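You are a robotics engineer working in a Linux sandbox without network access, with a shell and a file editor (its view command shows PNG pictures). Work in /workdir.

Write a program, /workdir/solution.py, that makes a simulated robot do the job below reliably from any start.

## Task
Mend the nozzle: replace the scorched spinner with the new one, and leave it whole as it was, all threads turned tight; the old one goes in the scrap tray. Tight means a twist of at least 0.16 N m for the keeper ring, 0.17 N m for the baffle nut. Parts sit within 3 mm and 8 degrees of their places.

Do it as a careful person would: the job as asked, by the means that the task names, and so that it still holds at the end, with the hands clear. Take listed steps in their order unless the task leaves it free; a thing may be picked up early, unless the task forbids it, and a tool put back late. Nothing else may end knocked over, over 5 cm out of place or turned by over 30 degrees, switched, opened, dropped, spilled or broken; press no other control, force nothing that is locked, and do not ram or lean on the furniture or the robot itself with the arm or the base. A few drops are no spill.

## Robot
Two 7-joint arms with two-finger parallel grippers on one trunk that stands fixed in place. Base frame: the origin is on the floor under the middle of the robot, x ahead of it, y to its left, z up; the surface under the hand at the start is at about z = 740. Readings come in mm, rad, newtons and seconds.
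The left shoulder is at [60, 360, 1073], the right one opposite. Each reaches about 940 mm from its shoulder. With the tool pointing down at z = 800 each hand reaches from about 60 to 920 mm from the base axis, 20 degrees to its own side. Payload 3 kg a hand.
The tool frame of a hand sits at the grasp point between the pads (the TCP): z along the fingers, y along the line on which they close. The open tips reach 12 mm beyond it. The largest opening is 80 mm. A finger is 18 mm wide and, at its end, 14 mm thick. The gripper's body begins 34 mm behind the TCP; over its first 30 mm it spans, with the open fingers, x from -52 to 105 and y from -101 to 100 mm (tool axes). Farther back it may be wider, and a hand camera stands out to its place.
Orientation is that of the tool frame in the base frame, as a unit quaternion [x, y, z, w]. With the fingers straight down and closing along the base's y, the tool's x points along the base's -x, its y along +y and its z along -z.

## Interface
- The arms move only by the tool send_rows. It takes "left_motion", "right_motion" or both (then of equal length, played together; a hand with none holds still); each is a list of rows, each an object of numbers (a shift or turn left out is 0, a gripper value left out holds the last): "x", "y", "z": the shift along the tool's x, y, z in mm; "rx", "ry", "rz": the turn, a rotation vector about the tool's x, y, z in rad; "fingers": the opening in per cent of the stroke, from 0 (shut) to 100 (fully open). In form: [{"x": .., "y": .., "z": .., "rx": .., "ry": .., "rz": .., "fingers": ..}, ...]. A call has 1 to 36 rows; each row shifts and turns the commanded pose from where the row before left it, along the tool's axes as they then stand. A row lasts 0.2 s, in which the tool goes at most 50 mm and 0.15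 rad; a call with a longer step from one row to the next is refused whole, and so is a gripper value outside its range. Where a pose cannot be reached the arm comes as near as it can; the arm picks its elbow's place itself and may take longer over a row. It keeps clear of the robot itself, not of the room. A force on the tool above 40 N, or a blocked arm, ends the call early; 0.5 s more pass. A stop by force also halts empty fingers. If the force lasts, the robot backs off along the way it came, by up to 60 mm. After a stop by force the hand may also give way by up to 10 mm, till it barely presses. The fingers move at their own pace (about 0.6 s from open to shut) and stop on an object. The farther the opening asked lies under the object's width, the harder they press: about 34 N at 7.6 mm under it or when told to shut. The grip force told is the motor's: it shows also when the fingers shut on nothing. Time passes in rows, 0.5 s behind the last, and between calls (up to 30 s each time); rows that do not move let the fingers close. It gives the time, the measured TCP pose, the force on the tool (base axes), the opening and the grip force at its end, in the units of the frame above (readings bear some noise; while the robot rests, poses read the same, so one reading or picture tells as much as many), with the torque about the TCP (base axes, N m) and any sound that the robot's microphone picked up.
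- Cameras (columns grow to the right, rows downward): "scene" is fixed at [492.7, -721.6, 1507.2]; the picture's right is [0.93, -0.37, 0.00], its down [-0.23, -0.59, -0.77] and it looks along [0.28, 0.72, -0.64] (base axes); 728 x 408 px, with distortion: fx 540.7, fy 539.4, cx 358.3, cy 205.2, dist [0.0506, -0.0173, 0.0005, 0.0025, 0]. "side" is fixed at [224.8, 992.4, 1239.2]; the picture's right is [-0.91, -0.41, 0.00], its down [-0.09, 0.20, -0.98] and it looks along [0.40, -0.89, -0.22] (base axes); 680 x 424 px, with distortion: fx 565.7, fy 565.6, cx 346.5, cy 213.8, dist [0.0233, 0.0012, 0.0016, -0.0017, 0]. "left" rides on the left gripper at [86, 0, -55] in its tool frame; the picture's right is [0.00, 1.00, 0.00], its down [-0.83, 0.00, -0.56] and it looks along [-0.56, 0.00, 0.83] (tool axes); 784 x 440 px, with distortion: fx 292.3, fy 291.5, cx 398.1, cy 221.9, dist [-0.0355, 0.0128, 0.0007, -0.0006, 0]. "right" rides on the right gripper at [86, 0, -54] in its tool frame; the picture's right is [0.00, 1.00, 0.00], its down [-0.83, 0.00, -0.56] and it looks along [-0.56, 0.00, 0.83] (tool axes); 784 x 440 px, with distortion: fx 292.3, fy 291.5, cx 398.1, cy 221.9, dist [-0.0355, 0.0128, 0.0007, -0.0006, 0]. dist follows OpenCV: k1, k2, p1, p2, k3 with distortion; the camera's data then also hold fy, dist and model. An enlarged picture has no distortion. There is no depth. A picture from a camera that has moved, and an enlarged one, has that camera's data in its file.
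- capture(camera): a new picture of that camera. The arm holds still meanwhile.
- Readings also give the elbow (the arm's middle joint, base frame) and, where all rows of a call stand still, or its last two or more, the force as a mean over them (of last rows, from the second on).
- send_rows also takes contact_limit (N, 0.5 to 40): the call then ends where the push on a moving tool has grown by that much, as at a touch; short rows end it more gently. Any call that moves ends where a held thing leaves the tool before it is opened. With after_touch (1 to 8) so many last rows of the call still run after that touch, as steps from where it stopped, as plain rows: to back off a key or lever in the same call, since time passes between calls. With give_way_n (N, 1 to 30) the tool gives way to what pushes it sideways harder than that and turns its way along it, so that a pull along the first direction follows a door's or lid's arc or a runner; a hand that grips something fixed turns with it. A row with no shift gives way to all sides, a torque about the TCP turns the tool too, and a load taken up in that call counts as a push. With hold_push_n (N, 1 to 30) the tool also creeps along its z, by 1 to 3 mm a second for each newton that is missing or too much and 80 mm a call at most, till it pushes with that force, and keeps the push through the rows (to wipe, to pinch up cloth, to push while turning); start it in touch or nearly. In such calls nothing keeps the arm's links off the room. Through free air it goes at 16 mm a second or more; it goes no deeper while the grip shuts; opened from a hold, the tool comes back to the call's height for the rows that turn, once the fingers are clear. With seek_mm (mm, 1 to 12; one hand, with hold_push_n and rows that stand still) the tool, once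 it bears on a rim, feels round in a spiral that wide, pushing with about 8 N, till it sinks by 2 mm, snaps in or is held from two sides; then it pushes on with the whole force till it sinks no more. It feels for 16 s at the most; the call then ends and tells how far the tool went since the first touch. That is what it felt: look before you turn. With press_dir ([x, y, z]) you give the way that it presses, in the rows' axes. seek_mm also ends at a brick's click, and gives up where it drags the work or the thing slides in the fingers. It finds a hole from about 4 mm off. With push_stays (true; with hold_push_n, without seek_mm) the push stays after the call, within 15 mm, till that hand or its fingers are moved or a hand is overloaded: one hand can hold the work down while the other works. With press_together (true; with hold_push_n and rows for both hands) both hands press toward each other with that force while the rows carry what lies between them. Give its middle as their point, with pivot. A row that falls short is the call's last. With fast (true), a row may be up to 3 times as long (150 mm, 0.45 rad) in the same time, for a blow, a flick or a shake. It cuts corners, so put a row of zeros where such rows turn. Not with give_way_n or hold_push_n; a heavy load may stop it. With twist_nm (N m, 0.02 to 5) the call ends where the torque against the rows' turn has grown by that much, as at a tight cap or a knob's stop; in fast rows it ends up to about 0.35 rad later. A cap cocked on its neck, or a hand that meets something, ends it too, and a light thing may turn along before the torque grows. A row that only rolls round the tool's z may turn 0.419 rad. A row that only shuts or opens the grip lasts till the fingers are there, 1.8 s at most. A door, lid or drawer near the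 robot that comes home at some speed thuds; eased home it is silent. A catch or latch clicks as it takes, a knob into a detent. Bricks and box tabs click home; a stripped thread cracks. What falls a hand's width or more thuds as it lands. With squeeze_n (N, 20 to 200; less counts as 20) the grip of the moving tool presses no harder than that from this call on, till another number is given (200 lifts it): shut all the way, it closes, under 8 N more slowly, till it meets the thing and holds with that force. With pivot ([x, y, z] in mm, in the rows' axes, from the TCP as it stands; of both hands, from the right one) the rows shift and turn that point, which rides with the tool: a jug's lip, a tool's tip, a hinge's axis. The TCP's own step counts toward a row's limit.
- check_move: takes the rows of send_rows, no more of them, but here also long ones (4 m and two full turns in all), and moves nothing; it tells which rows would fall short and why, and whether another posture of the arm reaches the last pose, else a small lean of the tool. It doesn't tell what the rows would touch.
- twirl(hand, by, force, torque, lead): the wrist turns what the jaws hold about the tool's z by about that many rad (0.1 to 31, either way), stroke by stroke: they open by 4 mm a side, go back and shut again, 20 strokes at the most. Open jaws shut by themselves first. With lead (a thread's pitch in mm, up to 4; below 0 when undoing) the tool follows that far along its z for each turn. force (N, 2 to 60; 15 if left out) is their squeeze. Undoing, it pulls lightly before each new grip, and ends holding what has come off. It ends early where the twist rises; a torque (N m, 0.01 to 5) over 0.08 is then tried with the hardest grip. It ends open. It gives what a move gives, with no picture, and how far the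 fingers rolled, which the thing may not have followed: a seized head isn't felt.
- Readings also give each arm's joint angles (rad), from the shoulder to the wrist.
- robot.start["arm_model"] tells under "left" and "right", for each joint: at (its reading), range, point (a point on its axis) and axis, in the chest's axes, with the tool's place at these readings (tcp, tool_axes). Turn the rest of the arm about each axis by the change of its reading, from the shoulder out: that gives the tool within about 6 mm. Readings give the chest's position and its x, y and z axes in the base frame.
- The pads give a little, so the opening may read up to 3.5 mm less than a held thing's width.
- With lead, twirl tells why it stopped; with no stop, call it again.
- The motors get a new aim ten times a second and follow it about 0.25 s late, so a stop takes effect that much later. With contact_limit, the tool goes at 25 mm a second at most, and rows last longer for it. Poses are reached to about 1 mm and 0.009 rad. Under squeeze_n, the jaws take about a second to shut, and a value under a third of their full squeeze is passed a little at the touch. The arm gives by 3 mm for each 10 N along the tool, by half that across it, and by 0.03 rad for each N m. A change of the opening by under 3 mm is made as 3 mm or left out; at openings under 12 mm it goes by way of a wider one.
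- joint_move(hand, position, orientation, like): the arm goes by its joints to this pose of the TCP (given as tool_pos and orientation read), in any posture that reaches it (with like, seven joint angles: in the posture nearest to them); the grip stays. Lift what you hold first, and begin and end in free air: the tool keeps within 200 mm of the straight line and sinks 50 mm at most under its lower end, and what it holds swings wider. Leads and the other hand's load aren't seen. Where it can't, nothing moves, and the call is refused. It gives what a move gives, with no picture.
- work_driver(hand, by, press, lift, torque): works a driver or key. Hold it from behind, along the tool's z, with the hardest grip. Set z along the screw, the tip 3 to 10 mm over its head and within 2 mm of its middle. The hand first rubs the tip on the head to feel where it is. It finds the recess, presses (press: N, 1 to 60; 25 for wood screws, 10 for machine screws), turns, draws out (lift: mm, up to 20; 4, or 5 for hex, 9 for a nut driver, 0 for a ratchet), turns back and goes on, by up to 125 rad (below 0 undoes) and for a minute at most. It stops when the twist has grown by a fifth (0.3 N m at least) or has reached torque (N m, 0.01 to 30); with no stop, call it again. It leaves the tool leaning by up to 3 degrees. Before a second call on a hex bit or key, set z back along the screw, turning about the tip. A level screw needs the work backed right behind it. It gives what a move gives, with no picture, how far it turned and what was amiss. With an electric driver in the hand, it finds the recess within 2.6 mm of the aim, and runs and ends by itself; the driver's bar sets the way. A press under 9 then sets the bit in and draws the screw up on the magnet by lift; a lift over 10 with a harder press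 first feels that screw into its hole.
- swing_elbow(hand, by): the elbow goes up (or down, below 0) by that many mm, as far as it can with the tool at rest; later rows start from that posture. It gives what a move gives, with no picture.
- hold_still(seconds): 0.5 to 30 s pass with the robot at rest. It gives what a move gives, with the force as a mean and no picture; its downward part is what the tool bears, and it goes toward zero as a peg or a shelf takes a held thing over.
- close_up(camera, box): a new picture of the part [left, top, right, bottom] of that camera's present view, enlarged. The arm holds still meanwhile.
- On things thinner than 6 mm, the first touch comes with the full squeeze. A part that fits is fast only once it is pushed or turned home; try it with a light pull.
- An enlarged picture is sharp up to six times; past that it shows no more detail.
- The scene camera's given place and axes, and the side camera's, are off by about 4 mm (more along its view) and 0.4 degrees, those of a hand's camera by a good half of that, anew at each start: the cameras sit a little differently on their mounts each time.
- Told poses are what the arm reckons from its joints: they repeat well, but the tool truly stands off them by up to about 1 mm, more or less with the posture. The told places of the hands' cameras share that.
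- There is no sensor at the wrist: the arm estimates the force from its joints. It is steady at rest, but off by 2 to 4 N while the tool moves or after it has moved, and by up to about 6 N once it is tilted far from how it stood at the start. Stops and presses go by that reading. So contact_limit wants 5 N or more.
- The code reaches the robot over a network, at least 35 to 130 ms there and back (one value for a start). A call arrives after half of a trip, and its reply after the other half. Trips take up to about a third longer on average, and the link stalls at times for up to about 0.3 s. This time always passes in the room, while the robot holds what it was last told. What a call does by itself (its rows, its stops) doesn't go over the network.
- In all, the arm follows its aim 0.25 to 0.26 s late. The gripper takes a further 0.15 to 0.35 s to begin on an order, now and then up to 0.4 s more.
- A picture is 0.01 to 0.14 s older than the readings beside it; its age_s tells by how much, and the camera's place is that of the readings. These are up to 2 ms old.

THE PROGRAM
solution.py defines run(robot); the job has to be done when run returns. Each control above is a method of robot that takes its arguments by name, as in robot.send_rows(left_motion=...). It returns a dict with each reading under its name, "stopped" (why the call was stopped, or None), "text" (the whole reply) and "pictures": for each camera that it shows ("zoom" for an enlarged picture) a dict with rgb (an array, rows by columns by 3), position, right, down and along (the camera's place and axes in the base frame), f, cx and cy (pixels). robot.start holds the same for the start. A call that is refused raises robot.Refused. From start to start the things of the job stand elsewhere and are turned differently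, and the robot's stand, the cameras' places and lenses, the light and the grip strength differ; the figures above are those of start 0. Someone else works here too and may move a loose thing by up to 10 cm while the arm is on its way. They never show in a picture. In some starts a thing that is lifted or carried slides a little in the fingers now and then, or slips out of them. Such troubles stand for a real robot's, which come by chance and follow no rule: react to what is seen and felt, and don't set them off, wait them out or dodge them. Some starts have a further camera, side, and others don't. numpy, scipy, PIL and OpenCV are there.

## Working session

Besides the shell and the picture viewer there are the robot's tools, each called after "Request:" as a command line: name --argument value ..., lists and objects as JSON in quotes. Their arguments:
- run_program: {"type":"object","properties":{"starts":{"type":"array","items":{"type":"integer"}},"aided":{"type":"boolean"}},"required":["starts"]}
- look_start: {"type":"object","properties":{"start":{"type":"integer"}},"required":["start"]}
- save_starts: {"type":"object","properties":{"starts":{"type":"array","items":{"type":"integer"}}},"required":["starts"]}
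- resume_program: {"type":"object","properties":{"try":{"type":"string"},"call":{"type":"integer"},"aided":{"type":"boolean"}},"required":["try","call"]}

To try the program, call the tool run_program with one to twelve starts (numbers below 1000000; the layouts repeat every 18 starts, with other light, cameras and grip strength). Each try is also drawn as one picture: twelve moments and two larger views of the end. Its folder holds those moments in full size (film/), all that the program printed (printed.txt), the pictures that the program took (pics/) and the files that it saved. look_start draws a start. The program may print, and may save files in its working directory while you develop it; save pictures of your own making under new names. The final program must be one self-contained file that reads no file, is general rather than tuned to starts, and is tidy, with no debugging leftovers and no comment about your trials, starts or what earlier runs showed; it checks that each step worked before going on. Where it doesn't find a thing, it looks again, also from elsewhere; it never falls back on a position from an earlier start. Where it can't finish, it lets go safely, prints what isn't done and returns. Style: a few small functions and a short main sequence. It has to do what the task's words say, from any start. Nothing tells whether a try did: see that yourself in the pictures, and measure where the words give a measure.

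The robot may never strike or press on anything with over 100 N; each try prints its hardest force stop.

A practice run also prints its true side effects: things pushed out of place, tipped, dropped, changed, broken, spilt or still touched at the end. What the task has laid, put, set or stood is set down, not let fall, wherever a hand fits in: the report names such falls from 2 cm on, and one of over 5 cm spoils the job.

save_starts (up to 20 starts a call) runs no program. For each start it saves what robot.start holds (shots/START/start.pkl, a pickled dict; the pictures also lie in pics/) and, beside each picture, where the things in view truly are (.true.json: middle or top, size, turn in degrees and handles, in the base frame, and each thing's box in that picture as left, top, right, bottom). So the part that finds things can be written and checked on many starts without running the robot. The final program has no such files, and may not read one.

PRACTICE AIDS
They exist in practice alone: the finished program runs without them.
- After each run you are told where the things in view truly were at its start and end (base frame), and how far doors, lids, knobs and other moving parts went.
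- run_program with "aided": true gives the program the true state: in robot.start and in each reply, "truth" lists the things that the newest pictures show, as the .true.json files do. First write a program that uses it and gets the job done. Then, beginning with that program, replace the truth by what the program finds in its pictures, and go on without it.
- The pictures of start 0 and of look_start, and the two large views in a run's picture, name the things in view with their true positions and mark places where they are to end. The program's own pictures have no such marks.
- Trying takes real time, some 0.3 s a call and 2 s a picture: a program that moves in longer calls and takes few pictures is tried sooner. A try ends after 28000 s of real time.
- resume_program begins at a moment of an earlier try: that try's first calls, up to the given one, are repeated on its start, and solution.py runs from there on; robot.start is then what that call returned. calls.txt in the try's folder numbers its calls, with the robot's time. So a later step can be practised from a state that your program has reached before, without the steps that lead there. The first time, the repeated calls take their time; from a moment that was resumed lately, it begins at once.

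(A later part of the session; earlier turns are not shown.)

View /workdir/pics/m_scene0.png

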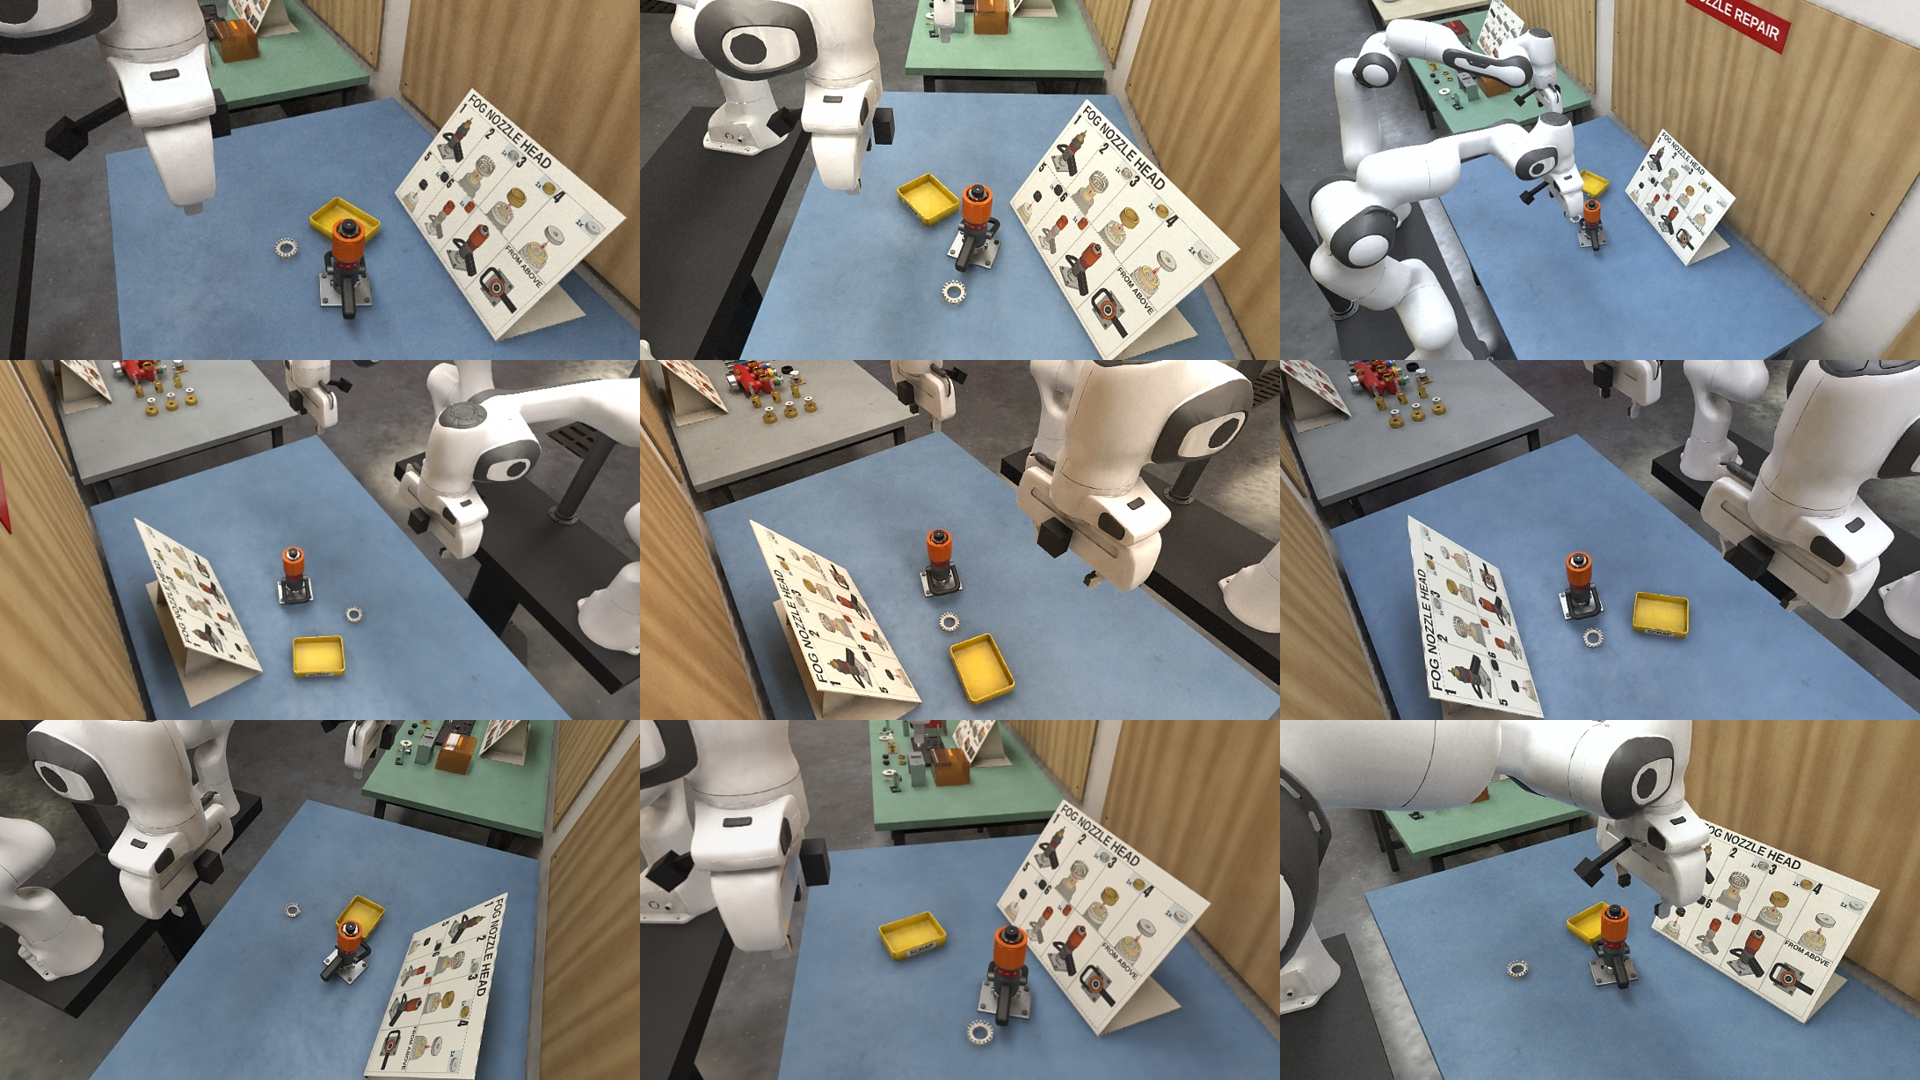

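View /workdir/pics/m_scene1.png

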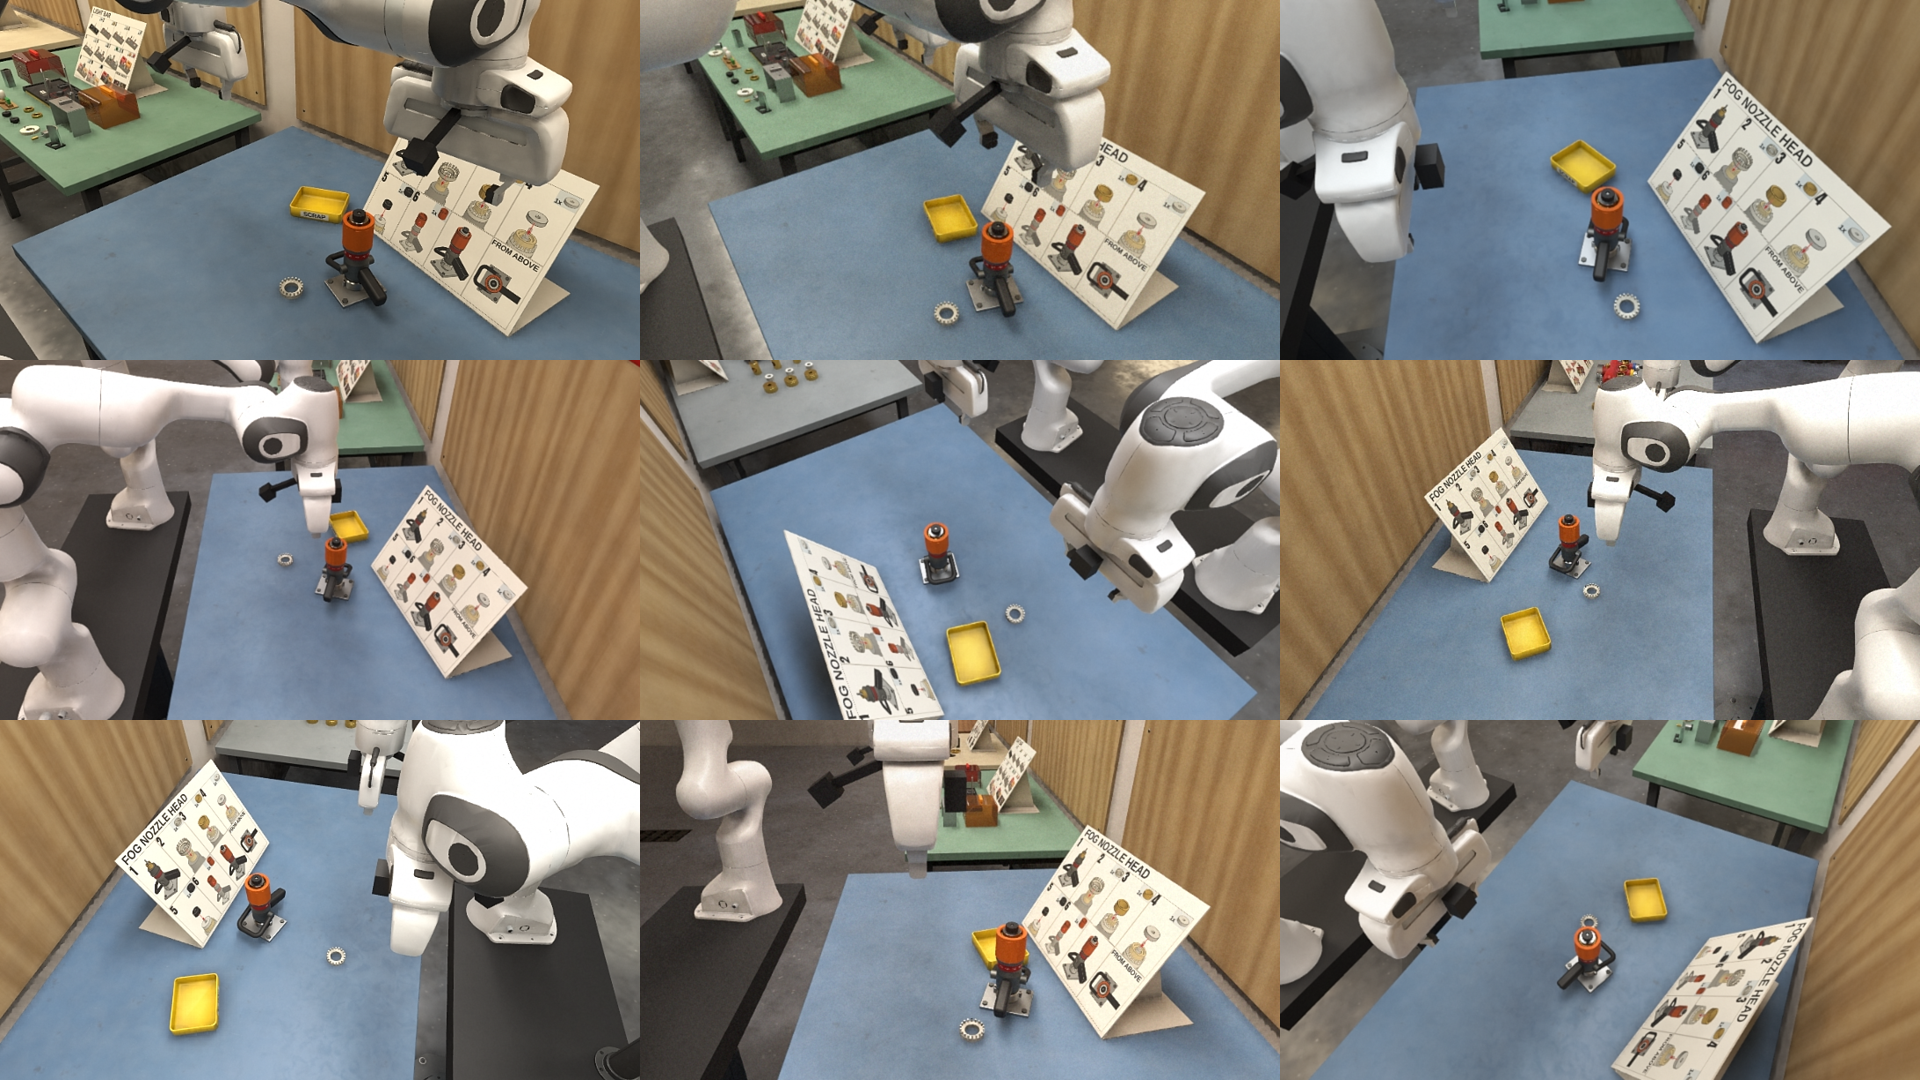

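```bash
cd /workdir; cat > base.py <<'E'
import numpy as np, cv2, pickle
from scipy.spatial.transform import Rotation as Rot
from PIL import Image
DOWN=np.array([[-1,0,0],[0,1,0],[0,0,-1.]])
def down(yaw=0,pitch=0):
    return Rot.from_euler('z',yaw).as_matrix()@Rot.from_euler('y',pitch).as_matrix()@DOWN
class Arm:
    def __init__(s,robot,hand):
        s.r=robot; s.h=hand; s.last=robot.start
    def pose(s):
        return np.array(s.last[s.h+'_tool_pos'],float),Rot.from_quat(s.last[s.h+'_orientation']).as_matrix()
    def rows(s,rows,**k):
        s.last=s.r.send_rows(**{s.h+'_motion':rows},**k); return s.last
    def plan(s,p,R=None,step=40,fingers=None):
        p0,R0=s.pose(); R=R0 if R is None else R
        rv=Rot.from_matrix(R0.T@R).as_rotvec(); d=np.array(p,float)-p0
        n=int(max(1,np.ceil(np.linalg.norm(d)/step),np.ceil(np.linalg.norm(rv)/0.14)))
        rows=[];Rk=R0
        for i in range(n):
            t=Rk.T@d/n; w=rv/n
            row=dict(x=t[0],y=t[1],z=t[2],rx=w[0],ry=w[1],rz=w[2])
            if fingers is not None: row['fingers']=fingers
            rows.append({a:float(b) for a,b in row.items()}); Rk=Rk@Rot.from_rotvec(w).as_matrix()
        return rows
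    def go(s,p,R=None,step=40,fingers=None,**k):
        rows=s.plan(p,R,step,fingers)
        for i in range(0,len(rows),36): s.rows(rows[i:i+36],**k)
        s.show('go %s'%np.round(p,1))
        return s.last
    def show(s,tag=''):
        L=s.last;h=s.h;p,R=s.pose()
        print(tag,'| t',L['time'],'p',p,'yaw %.3f'%np.arctan2(-R[1,0],-R[0,0]),'tilt',np.round(R[:2,2],4),'F',L[h+'_ft_force'],'T',L[h+'_wrist_torque'],'gap',L[h+'_finger_gap'],L[h+'_finger_force'],'stop',L['stopped'])
    def extra(s):
        print('   >>',' / '.join(l for l in s.last['text'].split('\n') if not l.startswith(('left_','right_','chest','time'))))
def save(name,pic):
    Image.fromarray(pic['rgb']).save(name+'.png'); pickle.dump(pic,open(name+'.pkl','wb'))
def project(pic,P):
    d=np.array(P,float)-pic['position']; x=d@pic['right']/(d@pic['along']); y=d@pic['down']/(d@pic['along'])
    k=pic.get('dist',np.zeros(5)); r2=x*x+y*y; g=1+k[0]*r2+k[1]*r2*r2+k[4]*r2**3
    xd=x*g+2*k[2]*x*y+k[3]*(r2+2*x*x); yd=y*g+k[2]*(r2+2*y*y)+2*k[3]*x*y
    return np.stack([pic['cx']+pic['f']*xd,pic['cy']+pic.get('fy',pic['f'])*yd],-1)
def zoom(robot,cam,pic,P,w,h=None):
    u,v=project(pic,P); h=h or w*0.56
    return robot.close_up(camera=cam,box=[int(u-w/2),int(v-h/2),int(u+w/2),int(v+h/2)])['pictures']['zoom']
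E
cat > e1.py <<'E'
def run(robot):
    a=Arm(robot,'right')
    N=np.array([760,-190,925.])
    r=robot.close_up(camera='scene',box=[440,90,728,400]); print(r['text']); save('card_scene',r['pictures']['zoom']); print({k:(v if k!='rgb' else v.shape) for k,v in r['pictures']['zoom'].items()})
    a.go([740,-190,1080],down(0,-0.35)); a.extra(); print(list(a.last), list(a.last.get('pictures',{})))
    r=robot.capture(camera='right'); pic=r['pictures']['right']; save('c1',pic); print(r['text'])
    for i,b in enumerate([[250,130,550,330],[270,200,400,300],[390,200,530,300],[270,140,400,230],[390,140,530,230]]):
        save('card%d'%i,robot.close_up(camera='right',box=b)['pictures']['zoom'])
    a.go([760,-190,980],down(0))
    pic=robot.capture(camera='right')['pictures']['right']; save('c2',pic)
    save('c2z',zoom(robot,'right',pic,N-[0,0,20],200))
    a.go([686,-49,980],down(0))
    a.go([686,-49,800],down(0))
    pic=robot.capture(camera='right')['pictures']['right']; save('c3',pic)
    save('c3z',zoom(robot,'right',pic,[686,-49,748],200))
E
cat base.py e1.py > solution.py
```

```text
(no output)
```

Request:
run_program --starts '[0]' --aided true

```text
start 0: the program ran to its end; ended at 10 s after 15 calls; force stops 0; side effects: none; picture: runs/002_start0/film.png
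truly, at the start (base frame, mm): spinner middle [686.0, -49.0, 748.0], turned -42.0 degrees; baffle disc middle [760.0, -190.0, 909.0], turned -20.0 degrees; keeper ring middle [760.0, -190.0, 897.0], turned -20.0 degrees; baffle nut middle [760.0, -190.0, 919.0], turned -20.0 degrees; rubber bumper middle [760.0, -190.0, 883.0], turned -20.0 degrees; scrap top [828.0, -35.0, 744.0], turned 116.0 degrees
truly, at the end (base frame, mm): spinner middle [686.0, -49.0, 748.0], turned -42.0 degrees; baffle disc middle [760.0, -190.0, 909.0], turned -20.0 degrees; keeper ring middle [760.0, -190.0, 897.0], turned -20.0 degrees; baffle nut middle [760.0, -190.0, 919.0], turned -20.0 degrees; rubber bumper middle [760.0, -190.0, 883.0], turned -20.0 degrees; scrap top [828.0, -35.0, 744.0], turned 116.0 degrees; scrap tray middle [828.0, -35.0, 755.0], turned 116.0 degrees; leaflet middle [1074.0, -185.0, 873.0], turned -94.0 degrees
1.32 times; it has an f, cx and cy of its own
{'position': array([ 492.7, -721.6, 1507.2]), 'right': array([ 0.9298, -0.3682,  0.    ]), 'down': array([-0.2341, -0.5911, -0.7719]), 'along': array([ 0.2842,  0.7176, -0.6358]), 'f': 715.9, 'cx': 245.2, 'cy': 152.2, 'age_s': 0.098, 'rgb': (409, 728, 3)}
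go [ 740 -190 1080] | t 2.5 p [ 739.  -189.2 1080.5] yaw -0.000 tilt [0.337 0.   ] F [4.9, -1.0, 3.7] T [0.02, 0.8, 0.17] gap 80.0 0.1 stop None
   >> right joints allow a turn about the tool's z of: [1.745, -4.189]
['stopped', 'text', 'time', 'left_tool_pos', 'left_orientation', 'left_ft_force', 'left_wrist_torque', 'left_finger_gap', 'left_finger_force', 'left_joint angles', 'left_elbow', 'right_tool_pos', 'right_orientation', 'right_ft_force', 'right_wrist_torque', 'right_finger_gap', 'right_finger_force', 'right_joint angles', 'right_elbow', "right joints allow a turn about the tool's z of", 'chest position', 'chest axes', 'truth', 'pictures'] []
taken
go [ 760 -190  980] | t 5.7 p [ 760.8 -190.3  980.4] yaw -0.000 tilt [0.008 0.002] F [0.8, 0.0, 2.3] T [0.06, 0.15, 0.17] gap 80.0 0.1 stop None
go [686 -49 980] | t 7.8 p [686.6 -50.5 978.8] yaw -0.004 tilt [-0.    -0.008] F [1.1, 0.1, 3.7] T [-0.14, 0.12, 0.11] gap 80.0 0.0 stop None
go [686 -49 800] | t 9.4 p [685.4 -46.9 801. ] yaw 0.006 tilt [-0.002  0.002] F [0.8, -0.2, 0.1] T [0.0, 0.18, 0.26] gap 80.0 0.0 stop None
```

```bash
cd /workdir; ls -R runs/002_start0; cat runs/002_start0/calls.txt; cat runs/002_start0/printed.txt | head -20; ls
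```

```text
runs/002_start0:
c1.pkl
c1.png
c2.pkl
c2.png
c2z.pkl
c2z.png
c3.pkl
c3.png
c3z.pkl
c3z.png
calls.txt
card0.pkl
card0.png
card1.pkl
card1.png
card2.pkl
card2.png
card3.pkl
card3.png
card4.pkl
card4.png
card_scene.pkl
card_scene.png
film
film.png
pics
printed.txt
solution.py

runs/002_start0/film:
00_0s.png
01_0s.png
02_0s.png
03_6s.png
04_6s.png
05_6s.png
06_6s.png
07_6s.png
08_6s.png
09_10s.png
10_10s.png
11_10s.png

runs/002_start0/pics:
000_left.json
000_left.png
000_right.json
000_right.png
000_scene.json
000_scene.png
000_side.json
000_side.png
001_zoom.json
001_zoom.png
003_right.json
003_right.png
004_zoom.json
004_zoom.png
005_zoom.json
005_zoom.png
006_zoom.json
006_zoom.png
007_zoom.json
007_zoom.png
008_zoom.json
008_zoom.png
011_right.json
011_right.png
012_zoom.json
012_zoom.png
015_right.json
015_right.png
016_zoom.json
016_zoom.png
1 0.1 s close_up
2 2.5 s send_rows
3 2.6 s capture
4 3.0 s close_up
5 3.3 s close_up
6 3.6 s close_up
7 3.9 s close_up
8 4.3 s close_up
9 5.7 s send_rows
10 5.8 s capture
11 6.2 s close_up
12 7.8 s send_rows
13 9.4 s send_rows
14 9.5 s capture
15 9.9 s close_up
1.32 times; it has an f, cx and cy of its own
{'position': array([ 492.7, -721.6, 1507.2]), 'right': array([ 0.9298, -0.3682,  0.    ]), 'down': array([-0.2341, -0.5911, -0.7719]), 'along': array([ 0.2842,  0.7176, -0.6358]), 'f': 715.9, 'cx': 245.2, 'cy': 152.2, 'age_s': 0.098, 'rgb': (409, 728, 3)}
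go [ 740 -190 1080] | t 2.5 p [ 739.  -189.2 1080.5] yaw -0.000 tilt [0.337 0.   ] F [4.9, -1.0, 3.7] T [0.02, 0.8, 0.17] gap 80.0 0.1 stop None
   >> right joints allow a turn about the tool's z of: [1.745, -4.189]
['stopped', 'text', 'time', 'left_tool_pos', 'left_orientation', 'left_ft_force', 'left_wrist_torque', 'left_finger_gap', 'left_finger_force', 'left_joint angles', 'left_elbow', 'right_tool_pos', 'right_orientation', 'right_ft_force', 'right_wrist_torque', 'right_finger_gap', 'right_finger_force', 'right_joint angles', 'right_elbow', "right joints allow a turn about the tool's z of", 'chest position', 'chest axes', 'truth', 'pictures'] []
taken
go [ 760 -190  980] | t 5.7 p [ 760.8 -190.3  980.4] yaw -0.000 tilt [0.008 0.002] F [0.8, 0.0, 2.3] T [0.06, 0.15, 0.17] gap 80.0 0.1 stop None
go [686 -49 980] | t 7.8 p [686.6 -50.5 978.8] yaw -0.004 tilt [-0.    -0.008] F [1.1, 0.1, 3.7] T [-0.14, 0.12, 0.11] gap 80.0 0.0 stop None
go [686 -49 800] | t 9.4 p [685.4 -46.9 801. ] yaw 0.006 tilt [-0.002  0.002] F [0.8, -0.2, 0.1] T [0.0, 0.18, 0.26] gap 80.0 0.0 stop None
base.py
e1.py
pics
runs
shots
solution.py
start0
t1.py
```

View /workdir/runs/002_start0/film.png

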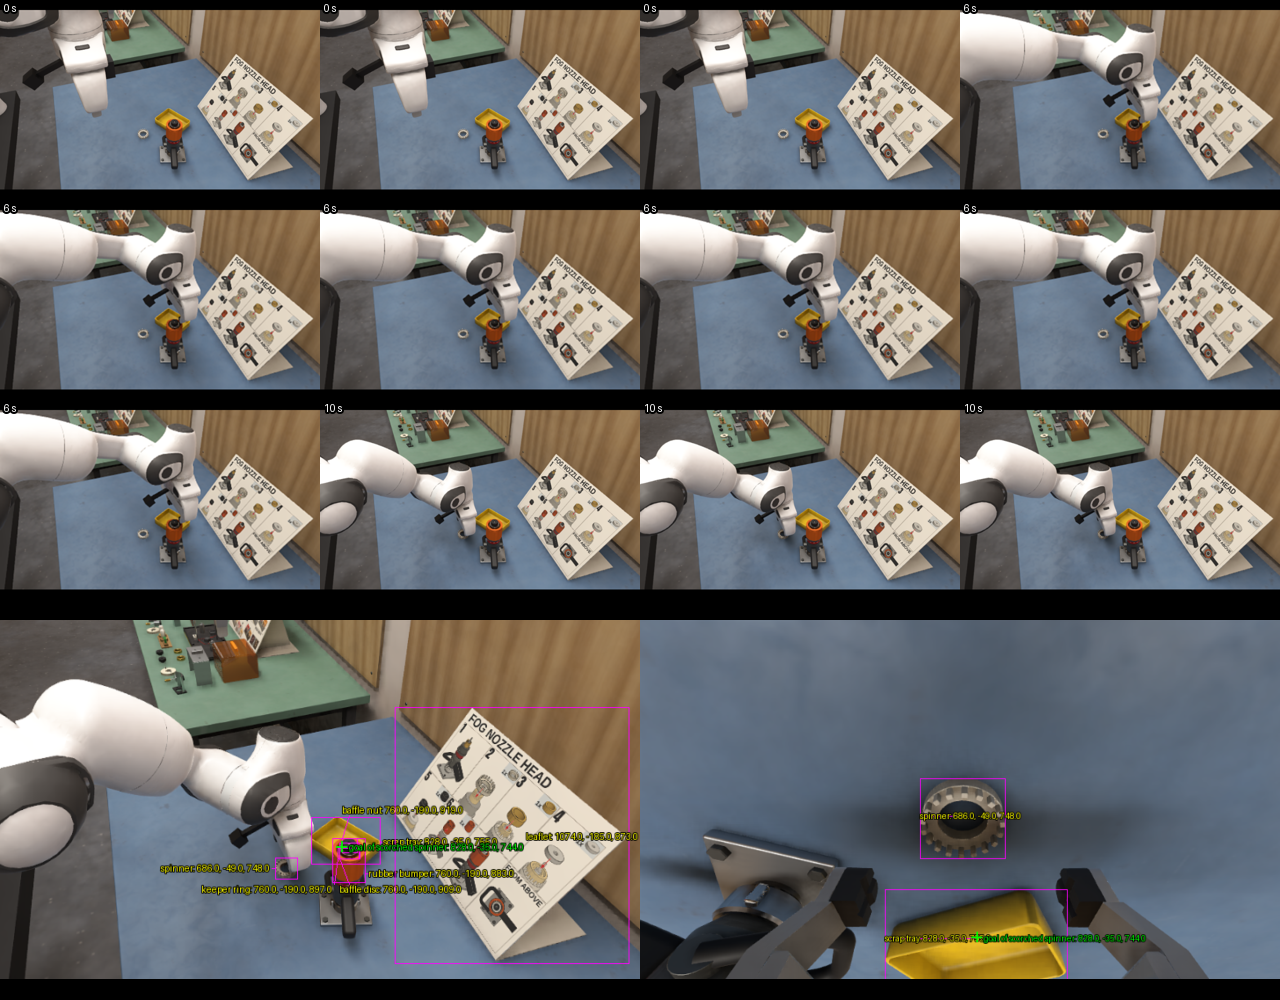

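```bash
cd /workdir; cat > mont.py <<'E'
import sys
from PIL import Image, ImageDraw
def mont(files,out,cols=2,w=None,rot=0):
    ims=[Image.open(f).convert('RGB').rotate(rot) for f in files]
    if w: ims=[i.resize((w,int(i.height*w/i.width)),Image.LANCZOS) for i in ims]
    W=max(i.width for i in ims);H=max(i.height for i in ims)
    M=Image.new('RGB',(W*cols,H*((len(ims)+cols-1)//cols)))
    for k,i in enumerate(ims):
        ImageDraw.Draw(i).text((3,3),'/'.join(files[k].split('/')[-2:]),fill=(255,255,0))
        M.paste(i,((k%cols)*W,(k//cols)*H))
    M.save(out)
if __name__=='__main__':
    mont(sys.argv[4:],sys.argv[1],int(sys.argv[2]),int(sys.argv[3]) or None)
E
python3 -c "
from mont import mont
d='runs/002_start0/'
mont([d+f+'.png' for f in ['c1','card0','card1','card2','card3','card4']],'pics/a.png',2,None,180)
mont([d+f+'.png' for f in ['c2','c2z','c3','c3z']],'pics/b.png',2,None,180)
"
```

```text
(no output)
```

View /workdir/pics/a.png

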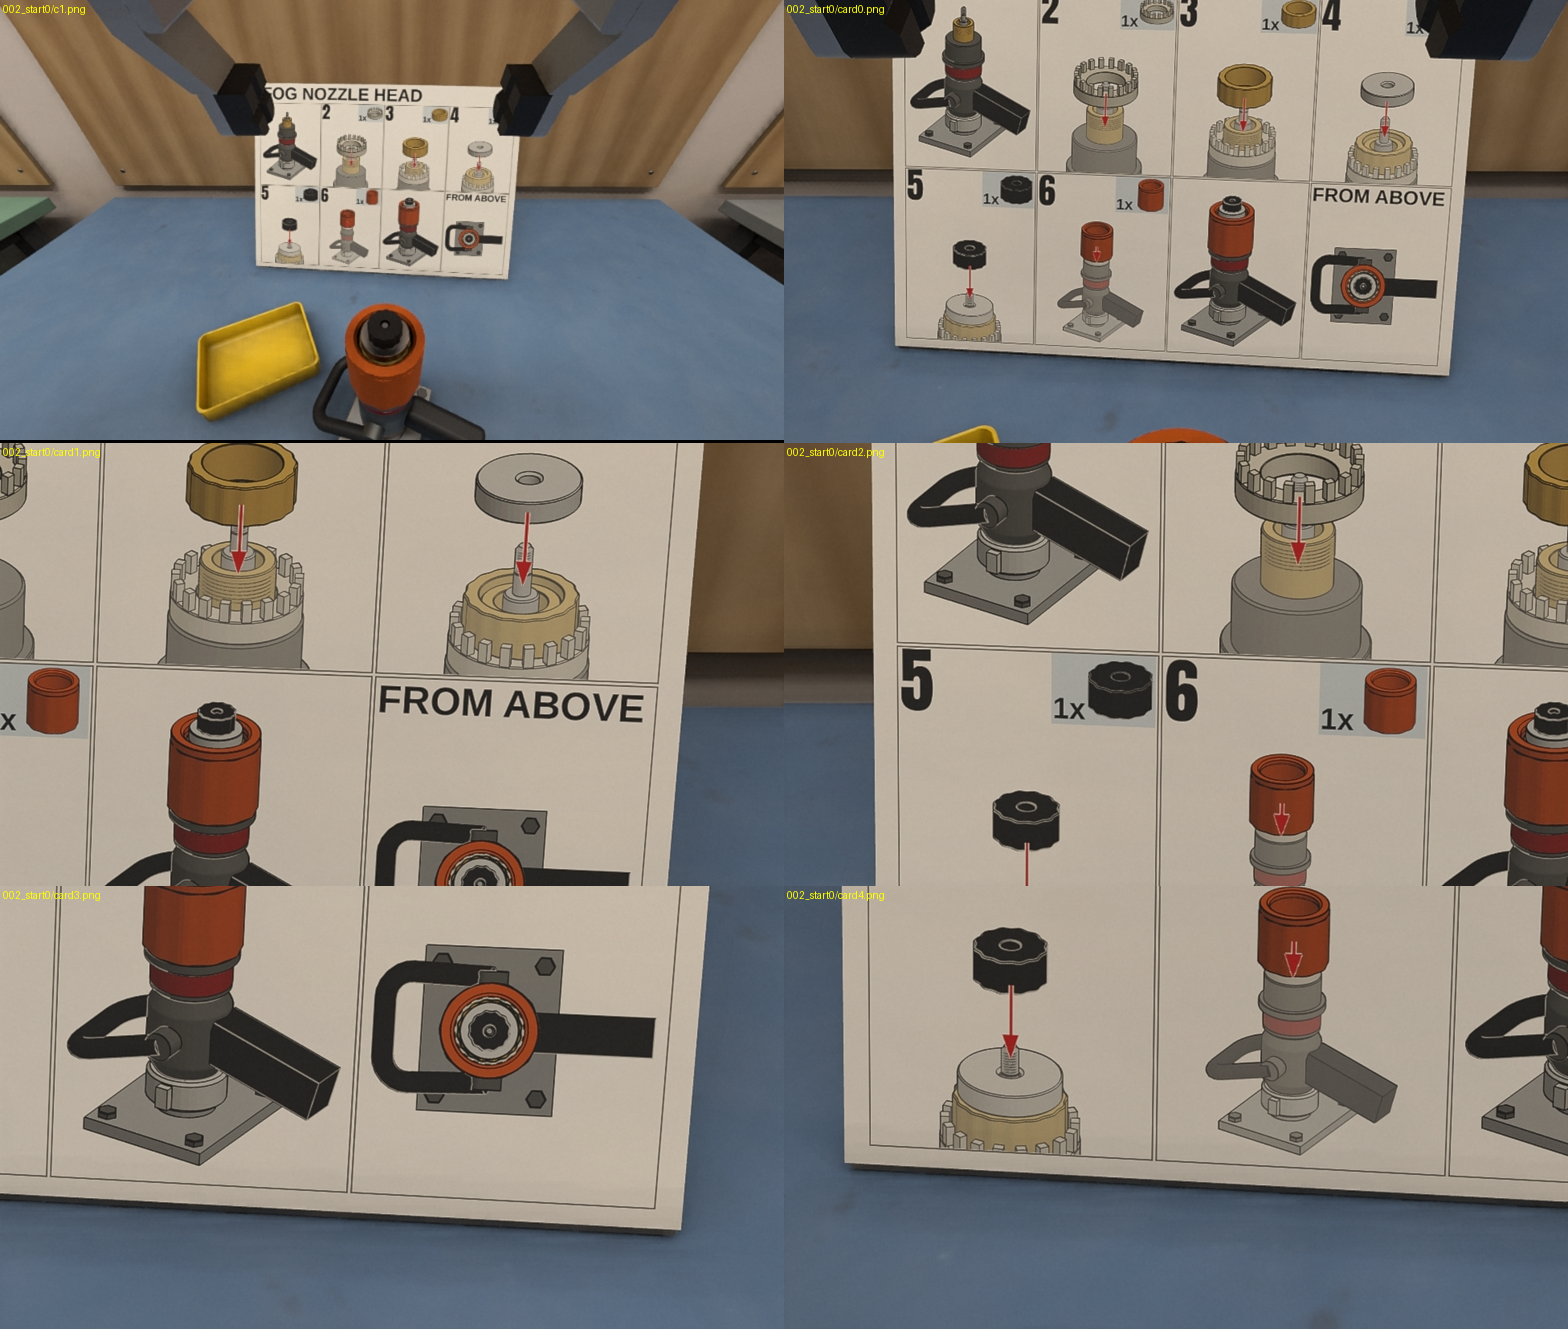

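View /workdir/pics/b.png

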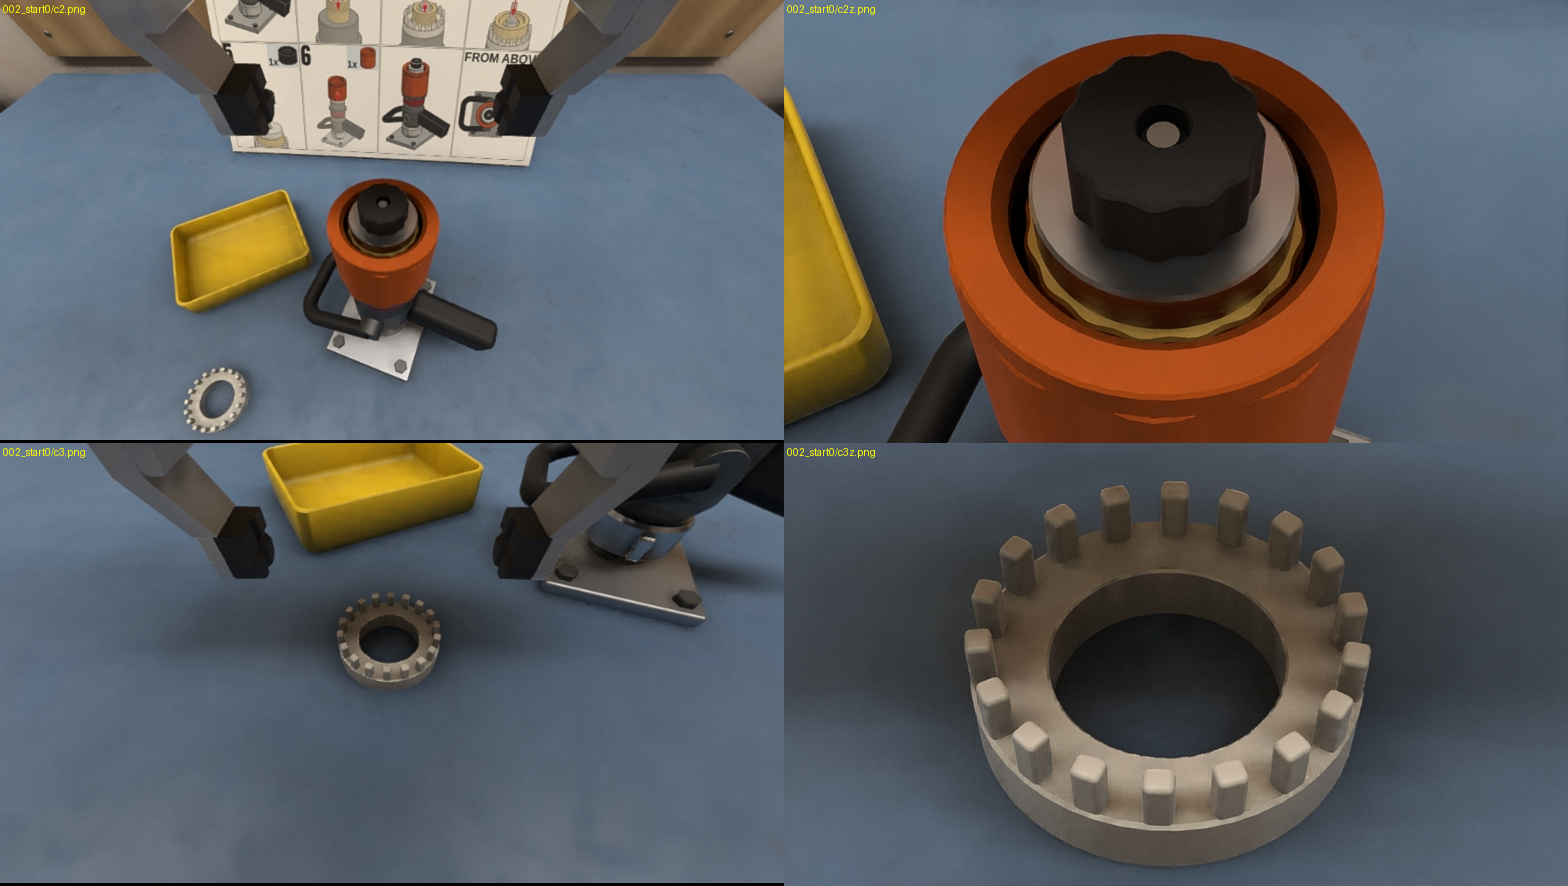

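```bash
cd /workdir; cat > base.py <<'E'
import numpy as np, cv2, pickle
from scipy.spatial.transform import Rotation as Rot
from PIL import Image
np.set_printoptions(suppress=True,precision=3,linewidth=200)
DOWN=np.array([[-1,0,0],[0,1,0],[0,0,-1.]])
def down(yaw=0,pitch=0):
    return Rot.from_euler('z',yaw).as_matrix()@Rot.from_euler('y',pitch).as_matrix()@DOWN
class Arm:
    def __init__(s,robot,hand):
        s.r=robot; s.h=hand; s.last=robot.start; s.sync()
    def sync(s): s.cp,s.cR=s.pose()
    def pose(s):
        return np.array(s.last[s.h+'_tool_pos'],float),Rot.from_quat(s.last[s.h+'_orientation']).as_matrix()
    def rows(s,rows,**k):
        s.last=s.r.send_rows(**{s.h+'_motion':rows},**k)
        for r in rows:
            s.cp=s.cp+s.cR@[r.get(a,0) for a in 'xyz']; s.cR=s.cR@Rot.from_rotvec([r.get(a,0) for a in ('rx','ry','rz')]).as_matrix()
        if s.last['stopped'] or 'hold_push_n' in k or 'give_way_n' in k: s.sync()
        return s.last
    def plan(s,p,R=None,step=40,fingers=None):
        p0,R0=s.cp,s.cR; R=R0 if R is None else R
        rv=Rot.from_matrix(R0.T@R).as_rotvec(); d=np.array(p,float)-p0
        n=int(max(1,np.ceil(np.linalg.norm(d)/step),np.ceil(np.linalg.norm(rv)/0.14)))
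        rows=[];Rk=R0
        for i in range(n):
            t=Rk.T@d/n; w=rv/n
            row=dict(x=t[0],y=t[1],z=t[2],rx=w[0],ry=w[1],rz=w[2])
            if fingers is not None: row['fingers']=fingers
            rows.append({a:float(b) for a,b in row.items()}); Rk=Rk@Rot.from_rotvec(w).as_matrix()
        return rows
    def go(s,p,R=None,step=40,fingers=None,**k):
        rows=s.plan(p,R,step,fingers)
        for i in range(0,len(rows),36):
            if s.rows(rows[i:i+36],**k)['stopped']: break
        s.show('go %s'%np.round(p,1))
        return s.last
    def fine(s,p,R,n=3,tol=0.15):
        for i in range(n):
            q,Q=s.pose(); e=np.array(p)-q; w=Rot.from_matrix(R@Q.T)
            if np.linalg.norm(e)<tol and w.magnitude()<0.002: break
            s.go(s.cp+e,w.as_matrix()@s.cR)
    def grip(s,mm,**k):
        s.rows([{'fingers':mm/0.8}],**k); s.show('grip %s'%mm); s.extra()
    def twirl(s,**k):
        s.last=s.r.twirl(hand=s.h,**k); s.sync(); s.show('twirl %s'%k); s.extra()
    def show(s,tag=''):
        L=s.last;h=s.h;p,R=s.pose()
        print(tag,'| t',L['time'],'p',p,'yaw %.3f'%np.arctan2(-R[1,0],-R[0,0]),'tilt',np.round(R[:2,2],4),'F',L[h+'_ft_force'],'T',L[h+'_wrist_torque'],'gap',L[h+'_finger_gap'],L[h+'_finger_force'],'stop',L['stopped'])
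    def extra(s):
        t=' / '.join(l for l in s.last['text'].split('\n') if not l.startswith(('left_','right_','chest','time','right joints','left joints')))
        if t: print('   >>',t)
def save(name,pic):
    Image.fromarray(pic['rgb']).save(name+'.png'); pickle.dump(pic,open(name+'.pkl','wb'))
def project(pic,P):
    d=np.array(P,float)-pic['position']; x=d@pic['right']/(d@pic['along']); y=d@pic['down']/(d@pic['along'])
    k=pic.get('dist',np.zeros(5)); r2=x*x+y*y; g=1+k[0]*r2+k[1]*r2*r2+k[4]*r2**3
    xd=x*g+2*k[2]*x*y+k[3]*(r2+2*x*x); yd=y*g+k[2]*(r2+2*y*y)+2*k[3]*x*y
    return np.stack([pic['cx']+pic['f']*xd,pic['cy']+pic.get('fy',pic['f'])*yd],-1)
def zoom(robot,cam,pic,P,w,h=None):
    u,v=project(pic,P); h=h or w*0.56
    return robot.close_up(camera=cam,box=[int(u-w/2),int(v-h/2),int(u+w/2),int(v+h/2)])['pictures']['zoom']
def snap(a,name,P,w=250):
    r=a.r.capture(camera=a.h); pic=r['pictures'][a.h]; pic['tool']=a.pose(); save(name,pic)
    z=zoom(a.r,a.h,pic,P,w); z['tool']=a.pose(); save(name+'z',z)
    if 'truth' in r: print(name,[(t['name'],t.get('centre'),t.get('yaw'),t.get('tilt')) for t in (r['truth']['things'] if isinstance(r['truth'],dict) else r['truth'])])
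E
cat > e2.py <<'E'
def run(robot):
    a=Arm(robot,'right')
    N=np.array([760,-190,0.]); Z=np.array([0,0,1.]); D=down(0)
    a.go(N+960*Z,D); a.fine(N+960*Z,D,5)
    a.go(N+898*Z,D,step=20); a.fine(N+898*Z,D,5)
    a.grip(0,squeeze_n=40)
    snap(a,'b0',N+900*Z,330)
    for i in range(12):
        a.go(a.cp+3*Z); a.extra()
    a.go(a.cp+60*Z,step=15)
    snap(a,'b1',a.cp,330)
    P=np.array([600,-330,0.])
    a.go(P+a.cp[2]*Z); a.go(P+795*Z); a.go(P+770*Z,step=3,contact_limit=6); a.extra()
    a.grip(80)
    a.go(P+840*Z); snap(a,'b2',P+770*Z,250)
    a.go(P+980*Z)
    a.go(N+960*Z); snap(a,'n0',N+900*Z,200)
    a.go(N+927*Z,fingers=50); a.fine(N+927*Z,D)
    a.grip(0,squeeze_n=40);snap(a,'n1',N+915*Z,200)
    a.twirl(by=-6,lead=-1.0,force=30)
    snap(a,'n2',N+915*Z,200)
E
cat base.py e2.py > solution.py
```

```text
(no output)
```

Request:
run_program --starts '[0]' --aided true

```text
start 0: the program crashed; ended at 14 s after 15 calls; force stops 0; side effects: fn bumper is still touched; picture: runs/003_start0/film.png
truly, at the start (base frame, mm): spinner middle [686.0, -49.0, 748.0], turned -42.0 degrees; baffle disc middle [760.0, -190.0, 909.0], turned -20.0 degrees; keeper ring middle [760.0, -190.0, 897.0], turned -20.0 degrees; baffle nut middle [760.0, -190.0, 919.0], turned -20.0 degrees; rubber bumper middle [760.0, -190.0, 883.0], turned -20.0 degrees; scrap top [828.0, -35.0, 744.0], turned 116.0 degrees
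truly, at the end (base frame, mm): spinner middle [686.0, -49.0, 748.0], turned -42.0 degrees; baffle disc middle [760.0, -190.0, 909.0], turned -20.0 degrees; keeper ring middle [760.0, -190.0, 897.0], turned -20.0 degrees; baffle nut middle [760.0, -190.0, 919.0], turned -20.0 degrees; rubber bumper middle [760.0, -190.0, 883.0], turned -20.0 degrees; scrap top [828.0, -35.0, 744.0], turned 116.0 degrees; scrap tray middle [828.0, -35.0, 755.0], turned 116.0 degrees; leaflet middle [1074.0, -185.0, 873.0], turned -94.0 degrees
 -190.1  959.4] | t 4.2 p [ 759.8 -189.8  959.3] yaw -0.000 tilt [0. 0.] F [2.0, -0.3, 2.5] T [0.13, 0.35, 0.21] gap 80.0 0.1 stop None
go [ 760.  -190.3  960.1] | t 5.0 p [ 760.  -190.1  960.5] yaw -0.000 tilt [0. 0.] F [3.0, -0.2, 0.8] T [0.11, 0.49, 0.15] gap 80.0 0.0 stop None
go [ 760.  -190.2  959.6] | t 5.9 p [ 759.9 -190.1  960.3] yaw -0.000 tilt [0. 0.] F [3.0, -0.2, 0.8] T [0.1, 0.49, 0.15] gap 80.0 0.1 stop None
go [ 760.1 -190.1  959.3] | t 6.7 p [ 759.9 -190.   959.2] yaw -0.000 tilt [0. 0.] F [1.9, 0.4, 2.4] T [0.07, 0.38, 0.1] gap 80.0 0.0 stop None
go [ 760. -190.  898.] | t 8.2 p [ 760.1 -190.   897.7] yaw -0.000 tilt [0. 0.] F [1.3, 0.1, 1.8] T [-0.01, 0.25, 0.11] gap 80.0 0.1 stop None
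go [ 759.9 -190.   898.3] | t 9.0 p [ 760.3 -190.3  898.8] yaw -0.000 tilt [0. 0.] F [0.1, 0.2, 1.4] T [-0.04, 0.15, 0.12] gap 80.0 0.0 stop None
go [ 759.6 -189.7  897.5] | t 9.8 p [ 760.1 -190.3  897.7] yaw -0.000 tilt [0. 0.] F [0.2, -0.2, 2.0] T [0.08, 0.21, 0.12] gap 80.0 0.1 stop None
go [ 759.5 -189.4  897.8] | t 10.6 p [ 759.1 -189.8  897.8] yaw -0.000 tilt [0. 0.] F [2.1, -0.3, 0.1] T [0.14, 0.38, 0.13] gap 80.0 0.0 stop None
go [ 760.4 -189.6  898. ] | t 11.4 p [ 760.2 -190.1  897.7] yaw -0.000 tilt [0. 0.] F [0.8, 2.1, -0.1] T [-0.14, 0.26, -0.01] gap 80.0 0.1 stop None
go [ 760.2 -189.5  898.3] | t 12.2 p [ 760.2 -190.   899.1] yaw -0.000 tilt [0. 0.] F [-0.6, 0.0, 0.5] T [0.05, 0.1, 0.07] gap 80.0 0.0 stop None
grip 0 | t 14.0 p [ 760.2 -189.6  899.1] yaw -0.000 tilt [0. 0.] F [-0.1, 0.1, 0.6] T [0.03, 0.19, 0.1] gap 58.4 33.8 stop None
Traceback (most recent call last):
  File "solution.py", line 72, in run
    snap(a,'b0',N+900*Z,330)
    ~~~~^^^^^^^^^^^^^^^^^^^^
  File "solution.py", line 64, in snap
    z=zoom(a.r,a.h,pic,P,w); z['tool']=a.pose(); save(name+'z',z)
  File "solution.py", line 61, in zoom
    return robot.close_up(camera=cam,box=[int(u-w/2),int(v-h/2),int(u+w/2),int(v+h/2)])['pictures']['zoom']
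           ~~~~~~~~~~~~~~^^^^^^^^^^^^^^^^^^^^^^^^^^^^^^^^^^^^^^^^^^^^^^^^^^^^^^^^^^^^^^
Refused: 441 is not a number from 0 to 440
```

```bash
cd /workdir; python3 - <<'E'
s=open('base.py').read()
s=s.replace("""    return robot.close_up(camera=cam,box=[int(u-w/2)""","""    H,W=pic['rgb'].shape[:2]; u=np.clip(u,w/2,W-w/2); v=np.clip(v,h/2,H-h/2)
    return robot.close_up(camera=cam,box=[int(u-w/2)""")
open('base.py','w').write(s)
s=open('e2.py').read()
s=s.replace("a.fine(N+960*Z,D,5)","").replace("a.fine(N+898*Z,D,5)","").replace("; a.fine(N+927*Z,D)","")
open('e2.py','w').write(s)
E
cat base.py e2.py > solution.py
```

```text
(no output)
```

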